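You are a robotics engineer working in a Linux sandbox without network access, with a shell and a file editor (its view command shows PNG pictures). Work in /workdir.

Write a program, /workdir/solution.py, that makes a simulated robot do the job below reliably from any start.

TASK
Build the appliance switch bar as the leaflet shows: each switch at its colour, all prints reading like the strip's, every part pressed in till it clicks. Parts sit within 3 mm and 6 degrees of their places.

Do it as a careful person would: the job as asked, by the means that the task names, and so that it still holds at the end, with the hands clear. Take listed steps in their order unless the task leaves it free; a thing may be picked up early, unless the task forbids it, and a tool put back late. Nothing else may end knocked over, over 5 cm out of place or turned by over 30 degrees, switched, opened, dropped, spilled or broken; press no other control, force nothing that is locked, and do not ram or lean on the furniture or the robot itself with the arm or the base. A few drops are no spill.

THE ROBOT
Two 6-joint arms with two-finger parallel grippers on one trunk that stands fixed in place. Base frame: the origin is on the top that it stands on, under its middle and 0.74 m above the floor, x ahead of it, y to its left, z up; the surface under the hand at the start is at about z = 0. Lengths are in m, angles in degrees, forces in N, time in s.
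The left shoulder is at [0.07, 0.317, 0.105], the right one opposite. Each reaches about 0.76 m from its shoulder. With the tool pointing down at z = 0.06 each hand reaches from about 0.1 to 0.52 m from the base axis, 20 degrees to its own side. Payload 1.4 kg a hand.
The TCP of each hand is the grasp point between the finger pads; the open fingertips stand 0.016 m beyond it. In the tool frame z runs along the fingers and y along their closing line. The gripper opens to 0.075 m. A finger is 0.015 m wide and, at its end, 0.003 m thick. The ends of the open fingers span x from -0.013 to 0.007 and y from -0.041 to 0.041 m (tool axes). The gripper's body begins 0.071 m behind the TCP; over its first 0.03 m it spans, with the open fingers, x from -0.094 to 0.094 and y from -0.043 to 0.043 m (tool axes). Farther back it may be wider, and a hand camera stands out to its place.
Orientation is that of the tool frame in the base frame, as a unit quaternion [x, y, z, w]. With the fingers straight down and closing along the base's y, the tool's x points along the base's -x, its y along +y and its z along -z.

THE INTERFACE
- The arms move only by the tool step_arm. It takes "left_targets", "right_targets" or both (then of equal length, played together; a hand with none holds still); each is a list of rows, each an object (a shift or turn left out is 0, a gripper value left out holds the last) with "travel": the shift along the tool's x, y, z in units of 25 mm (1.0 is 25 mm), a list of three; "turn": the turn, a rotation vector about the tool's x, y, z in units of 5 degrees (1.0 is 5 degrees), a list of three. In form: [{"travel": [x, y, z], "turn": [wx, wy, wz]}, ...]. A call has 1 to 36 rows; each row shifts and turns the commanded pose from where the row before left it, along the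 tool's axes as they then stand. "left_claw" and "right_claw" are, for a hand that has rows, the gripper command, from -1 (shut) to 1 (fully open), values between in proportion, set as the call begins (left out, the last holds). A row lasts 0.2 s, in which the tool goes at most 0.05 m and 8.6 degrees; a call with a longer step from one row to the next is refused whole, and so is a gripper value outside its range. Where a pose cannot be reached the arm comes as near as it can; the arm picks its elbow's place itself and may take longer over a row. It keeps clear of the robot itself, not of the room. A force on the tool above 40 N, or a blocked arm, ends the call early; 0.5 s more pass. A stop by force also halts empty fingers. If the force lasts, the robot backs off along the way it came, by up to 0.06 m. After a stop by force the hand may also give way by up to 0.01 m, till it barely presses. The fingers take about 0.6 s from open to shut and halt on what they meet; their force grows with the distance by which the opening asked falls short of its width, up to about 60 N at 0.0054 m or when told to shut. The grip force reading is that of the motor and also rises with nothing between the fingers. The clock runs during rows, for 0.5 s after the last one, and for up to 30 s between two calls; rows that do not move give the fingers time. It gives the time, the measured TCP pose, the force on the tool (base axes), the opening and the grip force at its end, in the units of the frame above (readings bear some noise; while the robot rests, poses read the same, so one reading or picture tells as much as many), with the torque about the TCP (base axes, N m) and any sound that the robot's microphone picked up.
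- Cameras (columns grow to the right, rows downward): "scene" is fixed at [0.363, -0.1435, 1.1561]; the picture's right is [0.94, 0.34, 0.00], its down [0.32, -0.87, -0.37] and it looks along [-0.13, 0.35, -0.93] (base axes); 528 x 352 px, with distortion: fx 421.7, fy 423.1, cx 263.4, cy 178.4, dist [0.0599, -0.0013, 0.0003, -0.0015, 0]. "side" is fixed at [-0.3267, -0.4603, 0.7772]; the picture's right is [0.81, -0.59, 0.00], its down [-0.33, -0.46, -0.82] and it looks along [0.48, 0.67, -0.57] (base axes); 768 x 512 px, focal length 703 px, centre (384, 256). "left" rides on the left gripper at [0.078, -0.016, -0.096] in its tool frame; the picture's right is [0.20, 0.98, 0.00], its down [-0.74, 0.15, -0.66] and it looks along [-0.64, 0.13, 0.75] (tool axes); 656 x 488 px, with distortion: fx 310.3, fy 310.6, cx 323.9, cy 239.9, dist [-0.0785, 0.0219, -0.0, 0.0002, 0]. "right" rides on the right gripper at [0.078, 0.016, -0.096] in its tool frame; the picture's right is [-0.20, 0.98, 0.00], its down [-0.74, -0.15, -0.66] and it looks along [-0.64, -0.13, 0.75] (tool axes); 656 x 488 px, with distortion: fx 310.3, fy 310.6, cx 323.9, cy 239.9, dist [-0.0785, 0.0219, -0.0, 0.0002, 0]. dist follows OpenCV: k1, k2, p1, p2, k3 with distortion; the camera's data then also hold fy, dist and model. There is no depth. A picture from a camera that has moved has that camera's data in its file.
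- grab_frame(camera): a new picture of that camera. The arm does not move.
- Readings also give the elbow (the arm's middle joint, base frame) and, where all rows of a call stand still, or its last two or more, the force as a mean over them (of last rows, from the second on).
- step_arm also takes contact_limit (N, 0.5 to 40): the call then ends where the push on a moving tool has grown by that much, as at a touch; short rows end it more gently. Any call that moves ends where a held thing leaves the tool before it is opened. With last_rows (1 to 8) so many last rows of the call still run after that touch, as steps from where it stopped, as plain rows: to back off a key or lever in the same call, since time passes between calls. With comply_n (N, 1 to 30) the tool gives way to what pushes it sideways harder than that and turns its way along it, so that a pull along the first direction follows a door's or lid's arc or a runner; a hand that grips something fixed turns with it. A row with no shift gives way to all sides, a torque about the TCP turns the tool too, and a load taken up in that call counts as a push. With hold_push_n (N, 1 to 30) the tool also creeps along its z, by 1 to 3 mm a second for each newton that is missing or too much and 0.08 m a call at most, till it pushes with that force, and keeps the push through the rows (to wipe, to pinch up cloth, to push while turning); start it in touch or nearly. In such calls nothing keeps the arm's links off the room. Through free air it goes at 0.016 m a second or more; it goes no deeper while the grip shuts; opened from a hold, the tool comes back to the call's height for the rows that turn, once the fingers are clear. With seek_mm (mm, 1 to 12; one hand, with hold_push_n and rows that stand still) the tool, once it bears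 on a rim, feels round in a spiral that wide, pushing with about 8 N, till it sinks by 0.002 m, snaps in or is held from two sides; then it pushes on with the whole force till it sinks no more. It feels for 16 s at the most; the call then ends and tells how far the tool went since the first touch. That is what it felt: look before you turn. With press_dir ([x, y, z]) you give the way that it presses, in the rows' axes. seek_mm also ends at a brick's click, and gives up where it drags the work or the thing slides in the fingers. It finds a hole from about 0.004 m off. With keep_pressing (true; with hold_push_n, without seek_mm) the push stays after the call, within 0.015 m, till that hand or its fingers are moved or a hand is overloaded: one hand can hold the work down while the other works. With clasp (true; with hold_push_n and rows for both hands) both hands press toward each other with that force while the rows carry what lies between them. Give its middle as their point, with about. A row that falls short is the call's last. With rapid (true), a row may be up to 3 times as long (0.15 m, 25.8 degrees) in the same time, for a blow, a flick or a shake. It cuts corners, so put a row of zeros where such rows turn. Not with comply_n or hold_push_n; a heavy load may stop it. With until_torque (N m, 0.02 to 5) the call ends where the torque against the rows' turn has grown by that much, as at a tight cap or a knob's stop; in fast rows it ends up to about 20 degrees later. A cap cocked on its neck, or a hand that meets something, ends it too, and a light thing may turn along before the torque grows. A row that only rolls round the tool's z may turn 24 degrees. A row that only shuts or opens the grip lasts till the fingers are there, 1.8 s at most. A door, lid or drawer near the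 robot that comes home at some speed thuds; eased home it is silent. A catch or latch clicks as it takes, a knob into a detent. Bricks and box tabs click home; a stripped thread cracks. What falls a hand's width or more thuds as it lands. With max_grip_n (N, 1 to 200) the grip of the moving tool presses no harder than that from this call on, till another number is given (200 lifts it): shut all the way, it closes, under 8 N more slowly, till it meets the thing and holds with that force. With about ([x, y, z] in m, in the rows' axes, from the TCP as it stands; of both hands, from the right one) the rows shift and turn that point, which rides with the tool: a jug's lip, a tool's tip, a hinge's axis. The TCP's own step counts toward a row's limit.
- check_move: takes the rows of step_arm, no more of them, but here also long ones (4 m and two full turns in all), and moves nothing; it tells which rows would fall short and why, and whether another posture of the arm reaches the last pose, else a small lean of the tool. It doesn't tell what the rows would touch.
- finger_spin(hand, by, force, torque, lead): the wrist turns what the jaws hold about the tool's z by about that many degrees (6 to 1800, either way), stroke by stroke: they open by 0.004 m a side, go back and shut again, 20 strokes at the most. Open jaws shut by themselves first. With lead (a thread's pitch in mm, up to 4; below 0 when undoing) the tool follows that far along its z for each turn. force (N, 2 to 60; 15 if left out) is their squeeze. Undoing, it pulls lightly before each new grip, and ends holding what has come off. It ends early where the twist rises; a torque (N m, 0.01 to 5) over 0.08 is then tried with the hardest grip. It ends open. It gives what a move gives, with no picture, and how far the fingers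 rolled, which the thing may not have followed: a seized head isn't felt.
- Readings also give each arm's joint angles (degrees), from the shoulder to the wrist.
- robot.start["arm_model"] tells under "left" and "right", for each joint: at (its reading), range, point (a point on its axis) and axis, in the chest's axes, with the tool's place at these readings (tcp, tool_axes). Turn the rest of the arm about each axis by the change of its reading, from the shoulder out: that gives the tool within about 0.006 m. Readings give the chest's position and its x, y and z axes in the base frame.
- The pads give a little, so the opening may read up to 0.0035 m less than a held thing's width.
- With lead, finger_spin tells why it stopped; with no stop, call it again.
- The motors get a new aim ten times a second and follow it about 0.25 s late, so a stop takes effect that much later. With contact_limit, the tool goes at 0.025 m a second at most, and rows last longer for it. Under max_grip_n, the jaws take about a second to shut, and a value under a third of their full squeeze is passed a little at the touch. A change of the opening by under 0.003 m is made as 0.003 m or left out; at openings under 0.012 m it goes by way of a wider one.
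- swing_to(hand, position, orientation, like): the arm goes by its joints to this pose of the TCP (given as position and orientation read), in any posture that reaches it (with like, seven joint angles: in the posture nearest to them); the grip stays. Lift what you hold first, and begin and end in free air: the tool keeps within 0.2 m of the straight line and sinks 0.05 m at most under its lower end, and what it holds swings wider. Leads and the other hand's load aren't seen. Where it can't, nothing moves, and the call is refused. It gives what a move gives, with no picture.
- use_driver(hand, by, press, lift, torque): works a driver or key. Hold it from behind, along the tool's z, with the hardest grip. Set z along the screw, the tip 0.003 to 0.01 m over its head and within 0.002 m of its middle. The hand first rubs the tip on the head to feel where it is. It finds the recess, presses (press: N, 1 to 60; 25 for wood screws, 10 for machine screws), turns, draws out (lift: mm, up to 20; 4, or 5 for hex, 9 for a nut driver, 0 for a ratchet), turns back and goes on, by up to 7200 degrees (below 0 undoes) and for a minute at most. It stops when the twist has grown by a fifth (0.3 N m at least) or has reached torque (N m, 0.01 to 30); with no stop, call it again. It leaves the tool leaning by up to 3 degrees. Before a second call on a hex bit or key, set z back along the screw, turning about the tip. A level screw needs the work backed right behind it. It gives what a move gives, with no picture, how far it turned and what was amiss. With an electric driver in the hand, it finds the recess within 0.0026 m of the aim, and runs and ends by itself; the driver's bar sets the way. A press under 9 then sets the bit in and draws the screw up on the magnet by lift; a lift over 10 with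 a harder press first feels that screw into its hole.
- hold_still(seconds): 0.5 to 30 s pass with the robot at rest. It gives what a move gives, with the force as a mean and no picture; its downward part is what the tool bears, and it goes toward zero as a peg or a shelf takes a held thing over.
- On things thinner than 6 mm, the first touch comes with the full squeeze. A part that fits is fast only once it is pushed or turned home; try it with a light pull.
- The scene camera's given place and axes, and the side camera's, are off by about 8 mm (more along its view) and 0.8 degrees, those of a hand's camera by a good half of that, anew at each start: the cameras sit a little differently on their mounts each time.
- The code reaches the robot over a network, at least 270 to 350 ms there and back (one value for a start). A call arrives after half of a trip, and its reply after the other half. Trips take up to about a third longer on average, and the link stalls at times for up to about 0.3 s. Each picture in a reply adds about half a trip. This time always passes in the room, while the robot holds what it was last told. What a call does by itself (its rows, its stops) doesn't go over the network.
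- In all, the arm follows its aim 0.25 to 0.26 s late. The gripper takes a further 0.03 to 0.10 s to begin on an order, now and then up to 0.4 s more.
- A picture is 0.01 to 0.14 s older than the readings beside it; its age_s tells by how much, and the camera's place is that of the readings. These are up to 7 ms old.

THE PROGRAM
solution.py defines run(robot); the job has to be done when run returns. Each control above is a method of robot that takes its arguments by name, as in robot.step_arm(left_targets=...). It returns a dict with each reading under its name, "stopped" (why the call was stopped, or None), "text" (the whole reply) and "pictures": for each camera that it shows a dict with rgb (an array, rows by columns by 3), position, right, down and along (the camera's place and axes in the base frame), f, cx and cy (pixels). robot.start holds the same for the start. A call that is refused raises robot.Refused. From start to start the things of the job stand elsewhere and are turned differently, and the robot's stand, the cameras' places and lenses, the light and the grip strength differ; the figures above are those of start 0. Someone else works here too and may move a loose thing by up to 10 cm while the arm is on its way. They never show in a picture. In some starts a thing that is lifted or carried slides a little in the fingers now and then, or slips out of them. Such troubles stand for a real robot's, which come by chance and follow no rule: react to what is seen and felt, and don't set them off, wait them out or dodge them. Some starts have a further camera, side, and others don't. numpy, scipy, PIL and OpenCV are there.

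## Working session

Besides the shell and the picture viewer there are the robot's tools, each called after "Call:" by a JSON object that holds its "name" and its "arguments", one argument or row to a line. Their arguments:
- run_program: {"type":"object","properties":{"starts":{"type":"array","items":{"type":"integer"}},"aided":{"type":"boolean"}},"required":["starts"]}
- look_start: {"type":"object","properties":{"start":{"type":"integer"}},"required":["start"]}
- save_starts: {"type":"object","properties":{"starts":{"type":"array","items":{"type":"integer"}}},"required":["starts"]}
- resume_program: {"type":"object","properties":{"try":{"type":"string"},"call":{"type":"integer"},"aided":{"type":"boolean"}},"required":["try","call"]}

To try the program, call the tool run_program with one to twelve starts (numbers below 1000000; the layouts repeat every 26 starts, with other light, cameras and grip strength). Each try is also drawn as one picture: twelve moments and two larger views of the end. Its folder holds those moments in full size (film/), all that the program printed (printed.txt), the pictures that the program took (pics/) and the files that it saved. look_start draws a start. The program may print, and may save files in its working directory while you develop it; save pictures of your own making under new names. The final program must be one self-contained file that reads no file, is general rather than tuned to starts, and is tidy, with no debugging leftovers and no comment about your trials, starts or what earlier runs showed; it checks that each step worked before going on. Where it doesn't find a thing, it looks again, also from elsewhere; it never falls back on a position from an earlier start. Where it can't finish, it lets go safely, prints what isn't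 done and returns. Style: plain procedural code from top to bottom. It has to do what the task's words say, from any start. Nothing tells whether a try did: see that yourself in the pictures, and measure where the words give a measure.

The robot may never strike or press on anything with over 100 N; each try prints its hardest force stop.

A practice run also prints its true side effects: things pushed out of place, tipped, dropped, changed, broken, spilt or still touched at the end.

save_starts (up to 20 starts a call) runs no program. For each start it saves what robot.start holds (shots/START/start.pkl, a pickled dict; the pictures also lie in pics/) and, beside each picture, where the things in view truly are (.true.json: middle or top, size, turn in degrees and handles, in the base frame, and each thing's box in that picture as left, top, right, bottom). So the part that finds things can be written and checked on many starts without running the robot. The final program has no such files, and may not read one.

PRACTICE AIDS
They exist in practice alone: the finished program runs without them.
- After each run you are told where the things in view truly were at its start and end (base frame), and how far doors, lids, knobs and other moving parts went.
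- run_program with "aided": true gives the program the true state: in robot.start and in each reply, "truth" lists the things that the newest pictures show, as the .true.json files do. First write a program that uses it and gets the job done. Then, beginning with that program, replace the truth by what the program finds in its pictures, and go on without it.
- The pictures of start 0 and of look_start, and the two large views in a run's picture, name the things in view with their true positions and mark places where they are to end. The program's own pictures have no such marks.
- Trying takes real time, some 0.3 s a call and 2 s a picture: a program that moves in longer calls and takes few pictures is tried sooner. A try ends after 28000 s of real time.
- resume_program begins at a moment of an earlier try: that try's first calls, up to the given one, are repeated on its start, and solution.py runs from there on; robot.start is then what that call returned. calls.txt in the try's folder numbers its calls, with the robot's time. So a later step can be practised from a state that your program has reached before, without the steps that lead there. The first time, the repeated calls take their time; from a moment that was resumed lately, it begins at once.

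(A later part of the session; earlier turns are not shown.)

View /workdir/v/a.png

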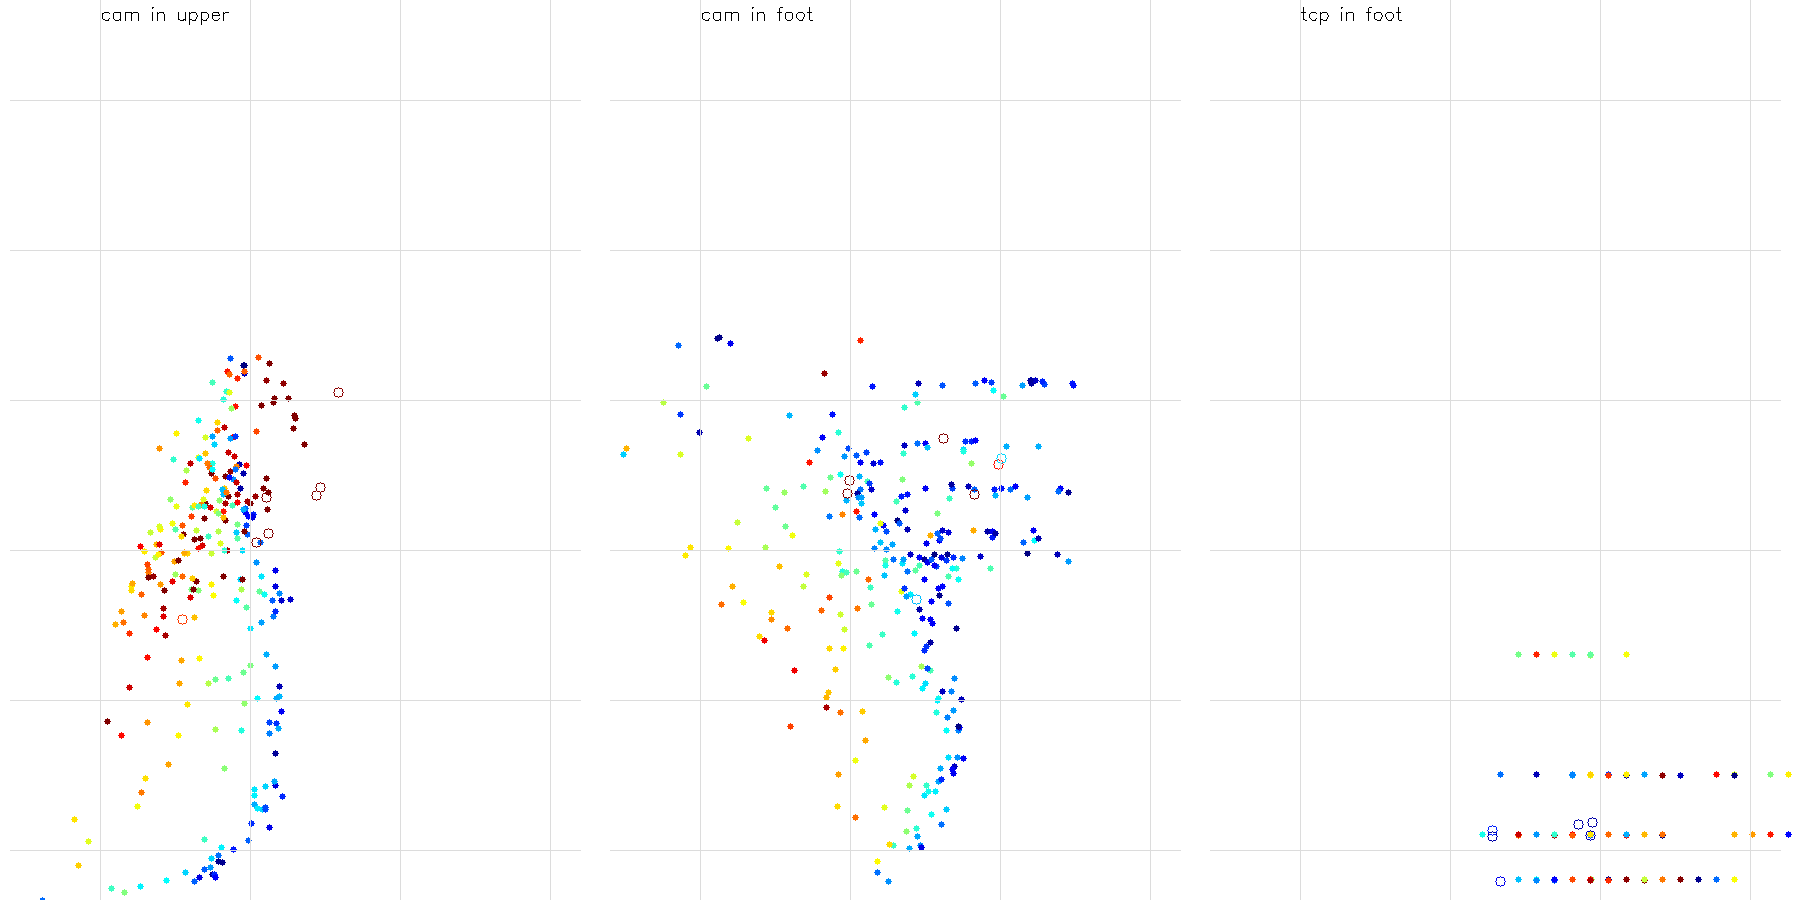

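```bash
cd /workdir; ls; wc -l src/*; cat mk.sh; cat src/1_geometry.py
```

```text
__pycache__
_e.py
_rs.py
a1.py
a2.py
a3.py
a4.py
a5.py
cal.pkl
chk.py
dev.py
dv.py
e1.py
e2.py
e3.py
e4.py
e5.py
e6.py
ed.py
ef.py
en.py
faces.pkl
fing.pkl
fn.sh
k1.py
kin0.py
lg.sh
m1.py
m10.py
m11.py
m2.py
m3.py
m4.py
m4.txt
m5.py
m6.py
m7.py
m8.py
m9.py
mk.sh
modfit.pkl
mont.py
mp.py
o1.txt
o2.txt
pg.py
pics
pv.py
pz.py
refused.pkl
rs.py
runs
scan2.pkl
seed.py
selfb.pkl
shots
sm.py
solution.py
src
src_020
src_029
start0
t1.py
t10.py
t11.py
t12.py
t13.py
t14.py
t15.py
t16.py
t17.py
t18.py
t19.py
t2.py
t20.py
t21.py
t22.py
t23.py
t24.py
t25.py
t26.py
t27.py
t28.py
t29.py
t3.py
t30.py
t31.py
t32.py
t33.py
t34.py
t35.py
t36.py
t37.py
t38.py
t39.py
t4.py
t40.py
t41.py
t42.py
t43.py
t44.py
t45.py
t46.py
t5.py
t6.py
t7.py
t8.py
t9.py
tr.py
v
why.py
x1.py
x2.py
x3.py
x4.py
x5.py
x6.py
x7.py
x8.py
x9.py
  235 src/1_geometry.py
  379 src/2_arm.py
  421 src/3_vision.py
  136 src/4_search.py
  164 src/5_planning.py
  223 src/6_handling.py
  156 src/7_job.py
 1714 total
#!/bin/bash
# mk.sh [extra files]: builds solution.py with the development hooks
cat src/[1-9]*.py "$@" dev.py > solution.py && python -m py_compile solution.py && wc -l solution.py
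"""Builds the appliance switch bar: grommets, grid frame, switches, fuses, face plate.

Lengths are in mm, angles in degrees, and a pose is a 4 x 4 matrix. Everything is planned in
the frame of the bar, which is found in the pictures: the origin lies on the bench under the
box's middle, x runs along the bar the way the strip reads, y is the strip's "up", z is up.
Parts are found by fitting their edges to the hand cameras' pictures. Each sight of the bar
also improves a model of how far the arm truly is from its readings.
"""
import re
from types import SimpleNamespace as Record

import cv2
import numpy as np
from numpy.linalg import inv, norm
from scipy.spatial.transform import Rotation

job = Record(robot=None, reading=None, hands={}, parts=[], clicks=0, strip=[[] for _ in range(8)],
             random=np.random.default_rng(0))


class Trouble(Exception):
    """A step did not work out; the caller looks again and makes a new plan."""


# ---------------------------------------------------------------- poses and solids

def turn(axis, degrees):
    angle = np.radians(np.asarray(degrees, float))
    k = "xyz".index(axis)
    i, j = (k + 1) % 3, (k + 2) % 3
    pose = np.zeros(angle.shape + (4, 4))
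    pose[..., k, k] = pose[..., 3, 3] = 1
    pose[..., i, i] = pose[..., j, j] = np.cos(angle)
    pose[..., j, i], pose[..., i, j] = np.sin(angle), -np.sin(angle)
    return pose


def shift(x, y, z):
    offset = np.stack(np.broadcast_arrays(x, y, z), -1)
    pose = np.tile(np.eye(4), offset.shape[:-1] + (1, 1))
    pose[..., :3, 3] = offset
    return pose


def twist(six):
    """The pose for a shift and a rotation vector."""
    six = np.asarray(six, float)
    pose = shift(six[..., 0], six[..., 1], six[..., 2])
    pose[..., :3, :3] = Rotation.from_rotvec(np.radians(six[..., 3:])).as_matrix()
    return pose


def untwist(pose):
    rotation = np.degrees(Rotation.from_matrix(pose[..., :3, :3]).as_rotvec())
    return np.concatenate([pose[..., :3, 3], rotation], -1)


def carry(pose, points):
    return np.asarray(points, float) @ np.swapaxes(pose[..., :3, :3], -1, -2) + (
        pose[:3, 3] if pose.ndim == 2 else pose[..., None, :3, 3])


def raised(pose, height):
    return shift(0, 0, height) @ pose


def lattice(*axes):
    return np.stack(np.meshgrid(*axes, indexing="ij"), -1).reshape(-1, len(axes)).astype(float)


def rectangle(x0, x1, y0, y1, z):
    return np.array([(x0, y0, z), (x1, y0, z), (x1, y1, z), (x0, y1, z)], float)


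def circle(x, y, z, radius, sides=16):
    angle = np.arange(sides) * 2 * np.pi / sides
    radius = radius / np.cos(np.pi / sides)
    return np.c_[x + radius * np.cos(angle), y + radius * np.sin(angle), np.full(sides, z)]


def taper(low, high):
    """A solid is its eight corners; this one spans two level rectangles."""
    return np.r_[rectangle(*low), rectangle(*high)]


def block(x0, x1, y0, y1, z0, z1):
    return taper((x0, x1, y0, y1, z0), (x0, x1, y0, y1, z1))


def drum(radius, z0, z1, slabs=6):
    a, b = radius * np.cos(np.pi / 2 / slabs), radius * np.sin(np.pi / 2 / slabs)
    return list(carry(turn("z", np.arange(slabs) * 180 / slabs), block(-a, a, -b, b, z0, z1)))


def outline(corners):
    return list(zip(corners, np.roll(corners, -1, 0)))


def wires(solid):
    return outline(solid[:4]) + outline(solid[4:]) + list(zip(solid[:4], solid[4:]))


def spread_along(edges, spacing):
    """Points along edges, and the edges' directions at them."""
    points, directions = [], []
    for a, b in np.array(edges, float):
        count = max(1, round(norm(b - a) / spacing))
        points += [a + (b - a) * (k + 0.5) / count for k in range(count)]
        directions += [(b - a) / norm(b - a)] * count
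    return np.array(points), np.array(directions)


def sides(solids):
    return np.asarray(solids)[:, [(0, 1, 2, 3), (4, 5, 6, 7), (0, 1, 5, 4), (1, 2, 6, 5), (2, 3, 7, 6), (3, 0, 4, 7)]]


def faces(solids):
    """The solids' bounding planes, as 6 x solids x 4; inside is below zero."""
    quads = sides(solids)
    normals = np.cross(quads[:, :, 2] - quads[:, :, 0], quads[:, :, 3] - quads[:, :, 1])
    middles = quads.mean(2)
    outward = np.sign((normals * (middles - middles.mean(1, keepdims=True))).sum(2, keepdims=True))
    normals *= outward / norm(normals, axis=2, keepdims=True)
    return np.concatenate([normals, -(normals * middles).sum(2, keepdims=True)], 2).swapaxes(0, 1)


def heights(planes, points):
    return (planes[..., :3] @ np.transpose(points) + planes[..., 3:]).astype(np.float32)


def distance(planes, points):
    return heights(planes, points).max(0).min(0)


def hidden(planes, points, eye, grown=-0.15):
    """Which points the solids, grown by so much, hide from the eye."""
    here, there = heights(planes, points) - grown, heights(planes, [eye]) - grown
    with np.errstate(divide="ignore", invalid="ignore"):
        crossing = here / (here - there)
    return (np.where(here > 0, crossing, 0).max(0) < np.where(there > 0, crossing, 1).min(0)).any(0)


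# ---------------------------------------------------------------- the parts and the bench

def make_shape(solids, edges, spacing, hull=None):
    points, directions = spread_along(edges, spacing)
    hull = solids if hull is None else hull
    skin = np.r_[np.concatenate(hull), spread_along(sum(map(wires, hull), []), 6 * spacing)[0]]
    return Record(solids=np.array(solids), planes=faces(solids), points=points, directions=directions,
                  hull=np.array(hull), skin=skin)


SLOTS = (np.arange(8) - 3.5) * 26
BOX_TOP, FLOOR = 47.9, 21.8
GRID_THICK, PLATE_THICK = 8.5, 9.0
FLANGE, BODY = 10.3, 22.2
CAP, STEM = 9.0, 6.0


def bar_shape():
    board, box = block(-159.9, 159.9, -54.9, 54.9, 0, 18), block(-127.9, 127.9, -25.8, 25.8, 18, BOX_TOP)
    solids = [board, block(-109, 109, -23.2, 23.2, 18, 21.8),
              block(-127.9, 127.9, -25.8, -23.2, 18, BOX_TOP), block(-127.9, 127.9, 23.2, 25.8, 18, BOX_TOP),
              block(-127.9, -109, -25.8, 25.8, 18, BOX_TOP), block(109, 127.9, -25.8, 25.8, 18, BOX_TOP)]
    edges = wires(board) + wires(box) + outline(rectangle(-109, 109, -23.2, 23.2, BOX_TOP))
    edges += outline(rectangle(-110.2, 110.2, -52.1, -31.8, 18))
    for x in SLOTS[::2]:
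        edges += outline(rectangle(x - 11.1, x + 11.1, -40, -33.3, 18))
    for x in (-60, 60):
        edges += outline(circle(x, 0, 21.8, 10))
    return make_shape(solids, edges, 4)


def frame_shape(length, width, thick, windows, holes=()):
    """A flat frame, its origin in the middle of its underside."""
    whole = block(-length, length, -width, width, 0, thick)
    side = windows[0][3]
    ribs = np.r_[-length, np.ravel([window[:2] for window in windows]), length].reshape(-1, 2)
    solids = [block(-length, length, -width, -side, 0, thick), block(-length, length, side, width, 0, thick)]
    solids += [block(a, b, -width, width, 0, thick) for a, b in ribs]
    edges = wires(whole) + sum((outline(rectangle(*window, thick)) for window in windows), [])
    edges += sum((outline(circle(x, y, thick, 2.7, 8)) for x, y in holes), [])
    return make_shape(solids, edges, 3.5, [whole] if holes else None)


def module_shape(face):
    """Its origin lies under the flange, z points out of the face and y is the print's "up"."""
    flange, body = block(-12.4, 12.4, -19, 19, 0, FLANGE), block(-10.2, 10.2, -16.45, 16.45, -BODY, 0)
    rocker = block(-9.65, 9.65, -14.4, 14.4, FLANGE, FLANGE + 3)
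    edges = wires(flange) + wires(body)[:4] + wires(body)[8:]
    if face == "rocker":
        return make_shape([flange, body, rocker], edges + wires(rocker)[4:], 2)
    if face == "label":
        edges += outline(rectangle(-8.7, 8.7, -14.6, 14.6, FLANGE + 0.25))
    return make_shape([flange, body], edges, 2, [flange, body, rocker])


def grommet_shape():
    """Its origin lies under the cap."""
    rims = ((CAP, 11.3), (CAP - 1.5, 12.8), (0, 12.8), (-STEM, 7.9))
    edges = sum((outline(circle(0, 0, z, radius, 32)) for z, radius in rims), [])
    solids = drum(12.8, 0, CAP - 1.5) + drum(11.3, 0, CAP) + drum(7.9, -STEM, 0)
    return make_shape(solids, edges, 2.5, drum(13, 0, CAP, 4) + drum(9.5, -STEM, 0, 2))


BAR = bar_shape()
COLOURS = ("red", "yellow", "green", "blue")
SHAPES = dict.fromkeys(COLOURS, module_shape("rocker"))
SHAPES.update(
    fuse=module_shape("label"), module=module_shape(None), grommet=grommet_shape(),
    grid=frame_shape(129, 27, GRID_THICK, [(x - 10.9, x + 10.9, -17, 17) for x in SLOTS], [(-117, 0), (117, -12), (117, 12)]),
    plate=frame_shape(134, 29, PLATE_THICK, [(-104.5, 104.5, -19.6, 19.6)]))
FRAMES = ("grid", "plate")
MODULES = (*COLOURS, "fuse", "module")

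# The ways a part can rest on the bench.
UPRIGHT = shift(0, 0, BODY)
ON_SIDE = shift(0, 0, 12.35) @ turn("y", -84.4)
MODULE_RESTS = [ON_SIDE, UPRIGHT, shift(0, 0, 18.9) @ turn("x", 83.5), shift(0, 0, FLANGE + 1.2) @ turn("y", 180)]
GROMMET_RESTS = [shift(0, 0, STEM + 0.4)]

# What stands round the bar: the rack, three leaflet stands and the neighbouring job's place.
RACK = [block(-275, 275, 125, 145, 0, 6)] + [block(x - 9, x + 9, 99, 171, 0, 12) for x in (-260, -50, 50, 260)]
RACK_PLACES = {"grid": shift(-155, 135, 12), "plate": shift(155, 135, 12)}
LEAFLETS = [taper((-480, -48, 192, 385, 0), (-480, -48, 345, 360, 275)),
            taper((396, 830, 192, 385, 0), (396, 830, 345, 360, 275)),
            taper((-44, 387, 372, 390, 0), (-44, 387, 228, 245, 276)), block(-44, 387, 193, 390, 0, 6),
            *[taper((x - 8, x + 8, 198, 380, 0), (x - 8, x + 8, 258, 270, 215)) for x in (47, 298)]]
NEIGHBOUR = [block(417, 463, -53, -7, 0, 36), block(465, 620, -70, 75, 0, 24), block(450, 600, 90, 170, 0, 74),
             block(690, 900, -170, 200, 0, 280)]
BENCH = (-490, 470, -330, 200)


def is_over_bench(points, border=0):
    return ((points[..., :2] > np.add(BENCH[::2], border)) & (points[..., :2] < np.add(BENCH[1::2], -border))).all(-1)
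```

```bash
cd /workdir; cat src/2_arm.py
```

```text
# ---------------------------------------------------------------- the arms

LIMITS = np.array([(-140, 140), (-86, 116), (4, 173), (-86.5, 86.5), (-86, 86), (-116, 116)])
FRICTION = np.array([0.3, 0.6, 0.5, 0.32, 0.4, 0.32])  # how far each joint trails its command
EFFORT = np.array([1.2, 1.2, 1, 0.8, 0.7, 0.6])
FOLDED = np.array([0, -15, 100, 80, 0, 0.0])
DOWN = turn("y", 180)
# How large an arm's errors may be: joint offsets, sag, stand, tool and link lengths.
ERROR_SIZES = np.r_[1, 1, 1, 3, 1.5, 2.5, 0.5, 0.7, 1.2, 0.3, 0.7, 0.3, 20, 20, 6, 0.6, 0.6, 1.5,
                    1, 1, 1, 0.2, 0.2, 0.2, 1.5, 1.5, 1.5]


def chain(q, longer=(0, 0, 0)):
    """Upper arm, forearm, wrist and tool in the frame of the arm's foot."""
    upper = turn("z", q[..., 0]) @ shift(20, 0, 0) @ turn("y", q[..., 1])
    fore = upper @ shift(0, 0, 264 + longer[0]) @ turn("y", q[..., 2])
    wrist = fore @ shift(-60, 0, 245 + longer[1]) @ turn("y", q[..., 3])
    tool = wrist @ shift(0, 0, 74 + longer[2]) @ turn("x", q[..., 4]) @ turn("z", q[..., 5]) @ shift(44, 0, 166.2)
    return upper, fore, wrist, tool


def unchain(tool):
    """The joint angles for a pose in the frame of the arm's foot; past reach, the elbow leaves its range."""
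    x, y, z = np.moveaxis((tool @ [-44, 0, -166.2, 1])[..., :3], -1, 0)
    swing = np.degrees(np.arctan2(y, x))
    axes = turn("z", -swing) @ tool
    pitch = np.arctan2(axes[..., 0, 2], axes[..., 2, 2]) % (2 * np.pi)
    yaw, roll = -np.arcsin(np.clip(axes[..., 1, 2], -1, 1)), np.arctan2(axes[..., 1, 0], axes[..., 1, 1])
    out, up, fore = np.hypot(x, y) - 20 - 74 * np.sin(pitch), z - 74 * np.cos(pitch), np.hypot(60, 245)
    cosine = (out ** 2 + up ** 2 - 264 ** 2 - fore ** 2) / (2 * 264 * fore)
    bend = np.arccos(np.clip(cosine, -1, 1))
    shoulder = np.arctan2(out, up) - np.arctan2(fore * np.sin(bend), 264 + fore * np.cos(bend))
    elbow = np.where(cosine < 0.985, bend + np.arctan2(60, 245), 0)
    return np.stack([swing, *np.degrees([shoulder, elbow, pitch - shoulder - elbow, yaw, roll])], -1)


def links(hand, q, errors=None):
    """Where the links truly are, in the bar's frame, when the joints read q."""
    errors = hand.errors if errors is None else errors
    angles = np.radians(np.moveaxis(q, -1, 0))
    upper, fore, pitch = np.cumsum(angles[1:4], 0)
    on_wrist = np.sin(pitch) / 2
    on_elbow = on_wrist + 0.84 * np.sin(fore - 0.24)
    loads = np.stack([on_elbow + 0.88 * np.sin(upper), on_elbow, on_wrist, np.cos(angles[5]),
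                      np.sin(angles[4]), np.sin(angles[5])], -1)
    sag = (loads * errors[6:12]) @ np.eye(6)[[1, 2, 3, 3, 4, 4]]
    *arm, tool = (hand.stand @ twist(errors[12:18]) @ link for link in chain(q + errors[:6] + sag, errors[24:]))
    return *arm, tool @ twist(errors[18:24])


def tool_at(hand, q):
    return links(hand, q)[3]


def joints_for(hand, tool):
    """The joint readings that truly bring the tool to this pose."""
    to_foot = inv(hand.stand @ twist(hand.errors[12:18]))
    ideal = unchain(to_foot @ tool)
    q = ideal - hand.errors[:6]
    for _ in range(2):
        q = q + np.clip(ideal - unchain(to_foot @ tool_at(hand, q)), -3, 3)
    return np.where(ideal[..., 2:3] > 0, q, 999)


def slack(q):
    """Degrees left to the nearest joint limit."""
    return np.minimum(q - LIMITS[:, 0], LIMITS[:, 1] - q).min(-1)


def sensitivity(hand, q):
    """How the tool's pose, in its own axes, changes with each of the arm's errors."""
    nudged = [links(hand, q, hand.errors + step)[3] for step in np.eye(len(ERROR_SIZES)) * 0.01]
    return untwist(inv(tool_at(hand, q)) @ np.array(nudged)).T / 0.01


def learn(hand, q, tool, noise):
    """Kalman update of the arm's errors from a sighting of the tool's true pose."""
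    before = hand.errors
    for _ in range(2):
        slope = sensitivity(hand, q)
        gain = hand.doubt @ slope.T @ inv(slope @ hand.doubt @ slope.T + noise)
        hand.errors = before + gain @ (untwist(inv(tool_at(hand, q)) @ tool) + slope @ (hand.errors - before))
    hand.doubt = hand.doubt - gain @ slope @ hand.doubt


def set_up_hand(name):
    side = 1 if name == "left" else -1
    foot = np.add(job.reading["arm_model"][name]["point"][0], job.reading["chest position"]) * 1000
    foot = shift(foot[0], foot[1], job.reading["chest position"][2] * 1000)
    mount = shift(78, -16 * side, -96.8)
    mount[:3, :3] = Rotation.from_matrix(np.transpose(
        [(0.2025 * side, 0.9793, 0), (-0.7387, 0.153 * side, -0.6565), (-0.643, 0.133 * side, 0.7543)])).as_matrix()
    job.hands[name] = Record(name=name, side=side, foot=foot, stand=foot, mount=mount, errors=0 * ERROR_SIZES,
                             doubt=np.diag(ERROR_SIZES ** 2), calibrated=False, usable=True, anchored=False, held=None, grip=None,
                             aside=np.r_[75 if name == "left" else 0, FOLDED[1:]],
                             barred=np.full((1, 6), 999.0), trail=np.zeros((0, 6)))


def ask(control, **arguments):
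    """Calls the robot, and counts the parts that are heard to click home or to pop out."""
    reply = getattr(job.robot, control)(**arguments)
    heard = str(reply.get("heard"))
    job.clicks += heard.count("snap") + heard.count("click") - heard.count("pop")
    return reply


def take_picture(camera):
    return ask("grab_frame", camera=camera)["pictures"][camera]


def take_reading(reading):
    job.reading = reading
    for hand in job.hands.values():
        hand.read = shift(*np.multiply(reading[hand.name + "_position"], 1000))
        hand.read[:3, :3] = Rotation.from_quat(reading[hand.name + "_orientation"]).as_matrix()
        hand.q = unchain(inv(hand.foot) @ hand.read)
        hand.width = reading[hand.name + "_gripper_width"] * 1000
    return reading


# ---------------------------------------------------------------- keeping clear

# A finger's sections: z, back, front and thickness.
FINGER = np.array([(16, -5, 7.6, 2.8), (-12, -28.5, 7.8, 7.5), (-38, -55, 8, 18), (-50, -88, 8, 23), (-62, -90, 9, 25)])


def gripper_solids(width):
    pieces = [taper((b0, f0, 0, t0, z0), (b1, f1, 0, t1, z1))
              for (z0, b0, f0, t0), (z1, b1, f1, t1) in zip(FINGER, FINGER[1:])]
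    finger = np.array(pieces) + (0, width / 2, 0)
    return np.r_[finger, finger * (1, -1, 1), [block(-94, 12, -62, 62, -100, -61)]]


def gripper_balls(hand, width):
    """Balls (x, y, z, radius) in the tool's frame that cover fingers, body and camera."""
    balls = []
    for z in (16, 12, 7, 2, -3, -7, -12, -22, -34, -44, -51, -60):
        back, front, thick = (np.interp(-z, -FINGER[:, 0], FINGER[:, k]) for k in (1, 2, 3))
        section = [(front, 0), (front, thick), (back, 0), (back - (z < -50), thick * (0.6 if z > -40 else 0.95)), ((back + front) / 2, thick * 0.8)][:4 + (z < -5)]
        balls += [(x, side * (width / 2 + y), z, (16 - z) / 30) for x, y in section for side in (-1, 1)]
    balls += [(x, y, -84, 17) for x in (-79, -42, -2) for y in (-35, 0, 35)]
    balls += [(-44, 0, z, 42) for z in (-120, -150, -180)]
    balls += [(*hand.mount[:3, 3] + (4, 0, -5), 23), (45, -10 * hand.side, -108, 14), (15, -5 * hand.side, -112, 14)]
    return np.array(balls)


def arm_solids(hand, q):
    """Foot, upper arm, forearm and wrist."""
    upper, fore, wrist, _ = links(hand, q)
    foot = hand.stand @ twist(hand.errors[12:18])
    return [carry(foot, block(-38, 38, -102, 102, -105, -100)), *carry(foot, np.array(drum(46, -105, -45, 3))),
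            carry(foot @ turn("z", q[0]), block(-40, 58, -42, 42, -45, 40)), carry(upper, block(-34, 34, -36, 36, 0, 305)),
            carry(fore, block(-95, 35, -40, 40, -35, 280)), carry(wrist, block(-105, 40, -45, 45, -40, 180))]


def surroundings(hand, but=None):
    """All solids that the hand could meet while the other arm is aside, except one part and its own arm."""
    other = job.hands["right" if hand.name == "left" else "left"]
    mast = carry(hand.stand @ inv(hand.foot), block(-48, 48, -48, 48, 0, 800))
    solids = [*BAR.solids, *RACK, *LEAFLETS, *NEIGHBOUR, mast, *arm_solids(other, other.aside),
              carry(tool_at(other, other.aside), block(-100, 105, -70, 70, -130, 25))]
    for part in job.parts:
        if part is not but and part is not hand.held:
            solids += list(carry(part.pose, SHAPES[part.kind].hull))
    return solids


def clearance(hand, q, planes, width, load=None):
    """For each posture, the least gap from the hand (with the load's points) and arm to everything else."""
    upper, fore, wrist, tool = links(hand, q)
    balls = gripper_balls(hand, width)
    if load is not None:
        balls = np.r_[balls, np.c_[load, np.zeros(len(load))]]
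    hand_points = carry(tool, balls[:, :3])
    arm_points = [carry(wrist, [(0, 0, 0), (-50, 0, 35), (-68, 0, 74)]), carry(fore, [(-60, 0, z) for z in (40, 110, 180)]),
                  carry(upper, [(0, 0, 264)])]
    points = np.concatenate([hand_points, *arm_points], 1)
    radii = np.r_[balls[:, 3], 45, 42, 46, 45, 42, 42, 55]
    gaps = np.minimum(distance(planes, points.reshape(-1, 3)).reshape(len(q), -1), points[..., 2]) - radii
    foot = hand.stand @ twist(hand.errors[12:18])
    on_foot, on_arm = carry(inv(foot), hand_points), carry(inv(upper), hand_points)
    to_foot = np.maximum(norm(on_foot[..., :2], axis=2) - 46, on_foot[..., 2] + 20)
    on_arm[..., 2] -= np.clip(on_arm[..., 2], 0, 264)
    to_arm = np.maximum(norm(on_arm[..., ::2], axis=2) - 35, np.abs(on_arm[..., 1]) - 42)
    to_barred = 3 * (norm((q[:, None] - hand.barred) * (1, 1, 1, 1, 0.7, 0.3), axis=2) - 7)
    return np.c_[gaps, np.minimum(to_foot, to_arm) - np.minimum(balls[:, 3], 14), to_barred].min(1)


def load_points(hand):
    return None if hand.held is None else carry(hand.grip, SHAPES[hand.held.kind].skin)


# ---------------------------------------------------------------- moving

def hover_over(tool):
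    """Back from a pose, half way between straight up and straight back."""
    away = (0, 0, 1) - tool[..., :3, 2]
    return shift(*np.moveaxis(45 * away / norm(away, axis=-1, keepdims=True), -1, 0)) @ tool


def anchor(hand):
    """Makes the commanded pose known, which it is not at the start or after a stop."""
    if not hand.anchored:
        hand.aim = np.clip(hand.q, LIMITS[:, 0], LIMITS[:, 1])
        hand.command = hand.foot @ chain(hand.aim)[3]
        try:
            take_reading(ask("swing_to", hand=hand.name, position=(hand.command[:3, 3] / 1000).tolist(),
                             orientation=Rotation.from_matrix(hand.command[:3, :3]).as_quat().tolist(),
                             like=list(job.reading[hand.name + "_joint angles"])))
            hand.anchored = True
        except job.robot.Refused:
            hand.anchored = False


def targets(hand, commands):
    """The rows that lead from the first of some commanded poses through the others."""
    rows = untwist(inv(commands[:-1]) @ np.array(commands[1:]))
    return {hand.name + "_targets": [{"travel": (row[:3] / 25).tolist(), "turn": (row[3:] / 5).tolist()} for row in rows]}


def step(hand, commands, **options):
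    try:
        reading = take_reading(ask("step_arm", **targets(hand, commands), **options))
    except job.robot.Refused as refusal:
        hand.anchored = False
        raise Trouble("a move was refused: %s" % refusal)
    if reading["stopped"] or "out of reach" in reading["text"]:
        hand.anchored = False
    return reading


def set_fingers(hand, width, **options):
    step(hand, [np.eye(4), np.eye(4)], **options, **{hand.name + "_claw": float(np.clip(width / 37.5 - 1, -1, 1))})


def shun(hand, q):
    """Keeps the arm away from this posture from now on."""
    hand.barred = np.r_[hand.barred, [q]]


def first_refused(hand, postures):
    """The first posture on the way through these that the robot would not take, or None."""
    corners = np.r_[[hand.aim], postures]
    along = np.r_[0, np.cumsum(norm(np.diff(corners, axis=0), axis=1) + 0.01)]
    marks = np.sort(np.r_[along[1:], np.linspace(0, along[-1], 37 - len(postures))[1:-1]])
    q = np.transpose([np.interp(marks, along, joint) for joint in corners.T])
    try:
        text = ask("check_move", **targets(hand, [hand.command, *hand.foot @ chain(q)[3]]))["text"]
    except job.robot.Refused:
        return None
    refused = re.search(r"fall short: row (\d+)", text)
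    return q[int(refused[1]) - 1] if refused else None


def follow(hand, postures, pace=1.0, lead=FRICTION):
    """Moves the joints through the postures, easing in and out, and leading each by its friction while it moves."""
    anchor(hand)
    commands = [hand.command]
    for q in postures:
        start, way, hand.aim = hand.aim, q - hand.aim, q
        path = hand.foot @ chain(np.linspace(start, q, 9))[3]
        pieces = untwist(inv(path[:-1]) @ path[1:])
        length = 8 * max(norm(pieces[:, :3], axis=1).max() / (46 * pace), norm(pieces[:, 3:], axis=1).max() / 8)
        share = np.r_[0.4, np.ones(int(np.ceil(length))), 0.35, 0.15] if length > 0.4 else np.ones(1)
        share = (np.cumsum(share) / share.sum())[:, None]
        commands += list(hand.foot @ chain(start + share * way + lead * np.sign(way) * (np.abs(way) > 0.04))[3])
    hand.command = hand.foot @ chain(hand.aim)[3]
    commands += [commands[-1], hand.command]
    for first in range(0, len(commands) - 1, 36):
        reading = step(hand, commands[first:first + 37])
        if reading["stopped"]:
            raise Trouble("the arm was stopped: %s" % reading["stopped"])
        if "out of reach" in reading["text"] and np.abs(hand.q - hand.aim).max() > 4:
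            raise Trouble("the arm fell short")


def glide(hand, tool, pace=0.2, lead=FRICTION):
    """A short straight move of the tool."""
    anchor(hand)
    start = tool_at(hand, hand.aim)
    way = untwist(inv(start) @ tool)
    pieces = int(norm(way[:3]) // 35) + 1
    postures = joints_for(hand, start @ twist(np.outer(np.arange(1, pieces + 1) / pieces, way)))
    if slack(postures).min() < -4:
        raise Trouble("a pose is out of reach")
    follow(hand, np.clip(postures, LIMITS[:, 0] - 0.5, LIMITS[:, 1] + 0.5), pace, lead)


def nudge(hand, point, offset, roll=0):
    """Shifts a point of the tool by a small offset, using the joints that follow small steps best."""
    joints = [1, 3, 4]
    q = hand.aim + np.eye(6)[5] * (roll if abs(roll) > 0.08 else 0)
    tools = tool_at(hand, q + np.r_[np.zeros((1, 6)), np.eye(6)[joints] * 0.01])
    offset = offset - carry(tools[0], point) + carry(tool_at(hand, hand.aim), point)
    slope = (carry(tools[1:], [point])[:, 0] - carry(tools[0], point)).T / 0.01
    change = np.linalg.solve(slope.T @ slope + 0.05 * np.eye(3), slope.T @ offset)
    change[np.abs(change) * norm(slope, axis=0) < (0.5, 0.3, 0.3)] = 0
    q[joints] += np.clip(change, -2, 2)
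    follow(hand, [np.clip(q, LIMITS[:, 0] - 0.5, LIMITS[:, 1] + 0.5)])


def settle(hand, tool, within):
    """Trims the tool's position by the readings."""
    for _ in range(3):
        offset = tool[:3, 3] - tool_at(hand, hand.q)[:3, 3]
        if norm(offset) < within or norm(offset) > 7:
            break
        nudge(hand, (0, 0, 0), offset)
    return norm(tool[:3, 3] - tool_at(hand, hand.q)[:3, 3])


def clear_route(hand, goal, margin, extra):
    """The shortest way to a posture over up to two stops that keeps the margin, except near its ends.
    A load is carried over the bench only."""
    planes, load, width = faces(surroundings(hand)), load_points(hand), hand.width
    ends = np.array([hand.aim, goal])
    tools = tool_at(hand, ends)
    room = clearance(hand, ends, planes, width, load)
    lifted = joints_for(hand, np.concatenate([raised(tools, height) for height in (25, 55, 90)]))
    folded = np.where([1, 0, 0, 0, 0, 1], ends, FOLDED)
    stops = np.r_[lifted, hand.trail[-4:], folded, (ends + folded) / 2, [(ends.mean(0) + folded.mean(0) * share) / (1 + share) for share in (0.3, 1)]]
    stops = np.r_[stops, stops[job.random.integers(6, len(stops), extra)] + job.random.normal(0, 10 + extra / 8, (extra, 6))]
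    stops = np.r_[ends, stops[slack(stops) > 0]]
    checked = {}

    def clear(a, b):
        if (a, b) not in checked:
            q = np.linspace(stops[a], stops[b], int(norm((stops[a] - stops[b]) * EFFORT) / 2.5) + 3)
            places = tool_at(hand, q)[:, :3, 3]
            away = norm(places[:, None] - tools[:, :3, 3], axis=2)
            needed = np.minimum((room - 1.5 + away / 5).min(1), margin)
            safe = load is None or (is_over_bench(places, 20) | (away.min(1) < 40)).all()
            checked[a, b] = safe and (clearance(hand, q, planes, width, load) >= needed).all()
        return checked[a, b]

    between = range(2, len(stops))
    lengths = norm((stops[:, None] - stops) * EFFORT, axis=2) + 10
    routes = [(0, 1)] + [(0, a, 1) for a in between] + [(0, a, b, 1) for a in between for b in between if a != b]
    for route in sorted(routes, key=lambda route: lengths[route[:-1], route[1:]].sum()):
        legs = list(zip(route, route[1:]))
        if all(clear(a, b) for a, b in [legs[0], legs[-1]] + legs):
            return stops[list(route[1:])]
    return None


def travel(hand, goal, width=None, then=()):
    """Sets the fingers and goes to a posture by a clear way, if the robot would go on from there to some others."""
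    if width is not None and abs(width - hand.width) > 1.5:
        set_fingers(hand, width)
    anchor(hand)
    tries = [(16, 24), (16, 90), (8, 90), (4, 150)]
    for _ in range(8):
        route = clear_route(hand, goal, *tries[0])
        if route is None:
            tries = tries[1:] or tries
            continue
        refused = first_refused(hand, [*route, *then])
        if refused is None:
            hand.trail = np.r_[hand.trail, route]
            follow(hand, route)
            if np.abs(hand.q - goal).max() > 6:
                hand.anchored = False
                raise Trouble("the arm did not arrive")
            return
        dbg('  REFUSED', refused.round(), 'goal', goal.round())
        shun(hand, refused)
        if min(norm(refused - end) for end in (goal, *then)) < 12:
            break
    if len(tries) > 1:
        shun(hand, goal)
    raise Trouble("no clear way for the arm")


def approach(hand, tool, width=None):
    """Goes to the hover pose that belongs to a pose of the tool."""
    above, there = joints_for(hand, np.array([hover_over(tool), tool]))
    travel(hand, above, width, [np.clip(there, LIMITS[:, 0], LIMITS[:, 1])])
```

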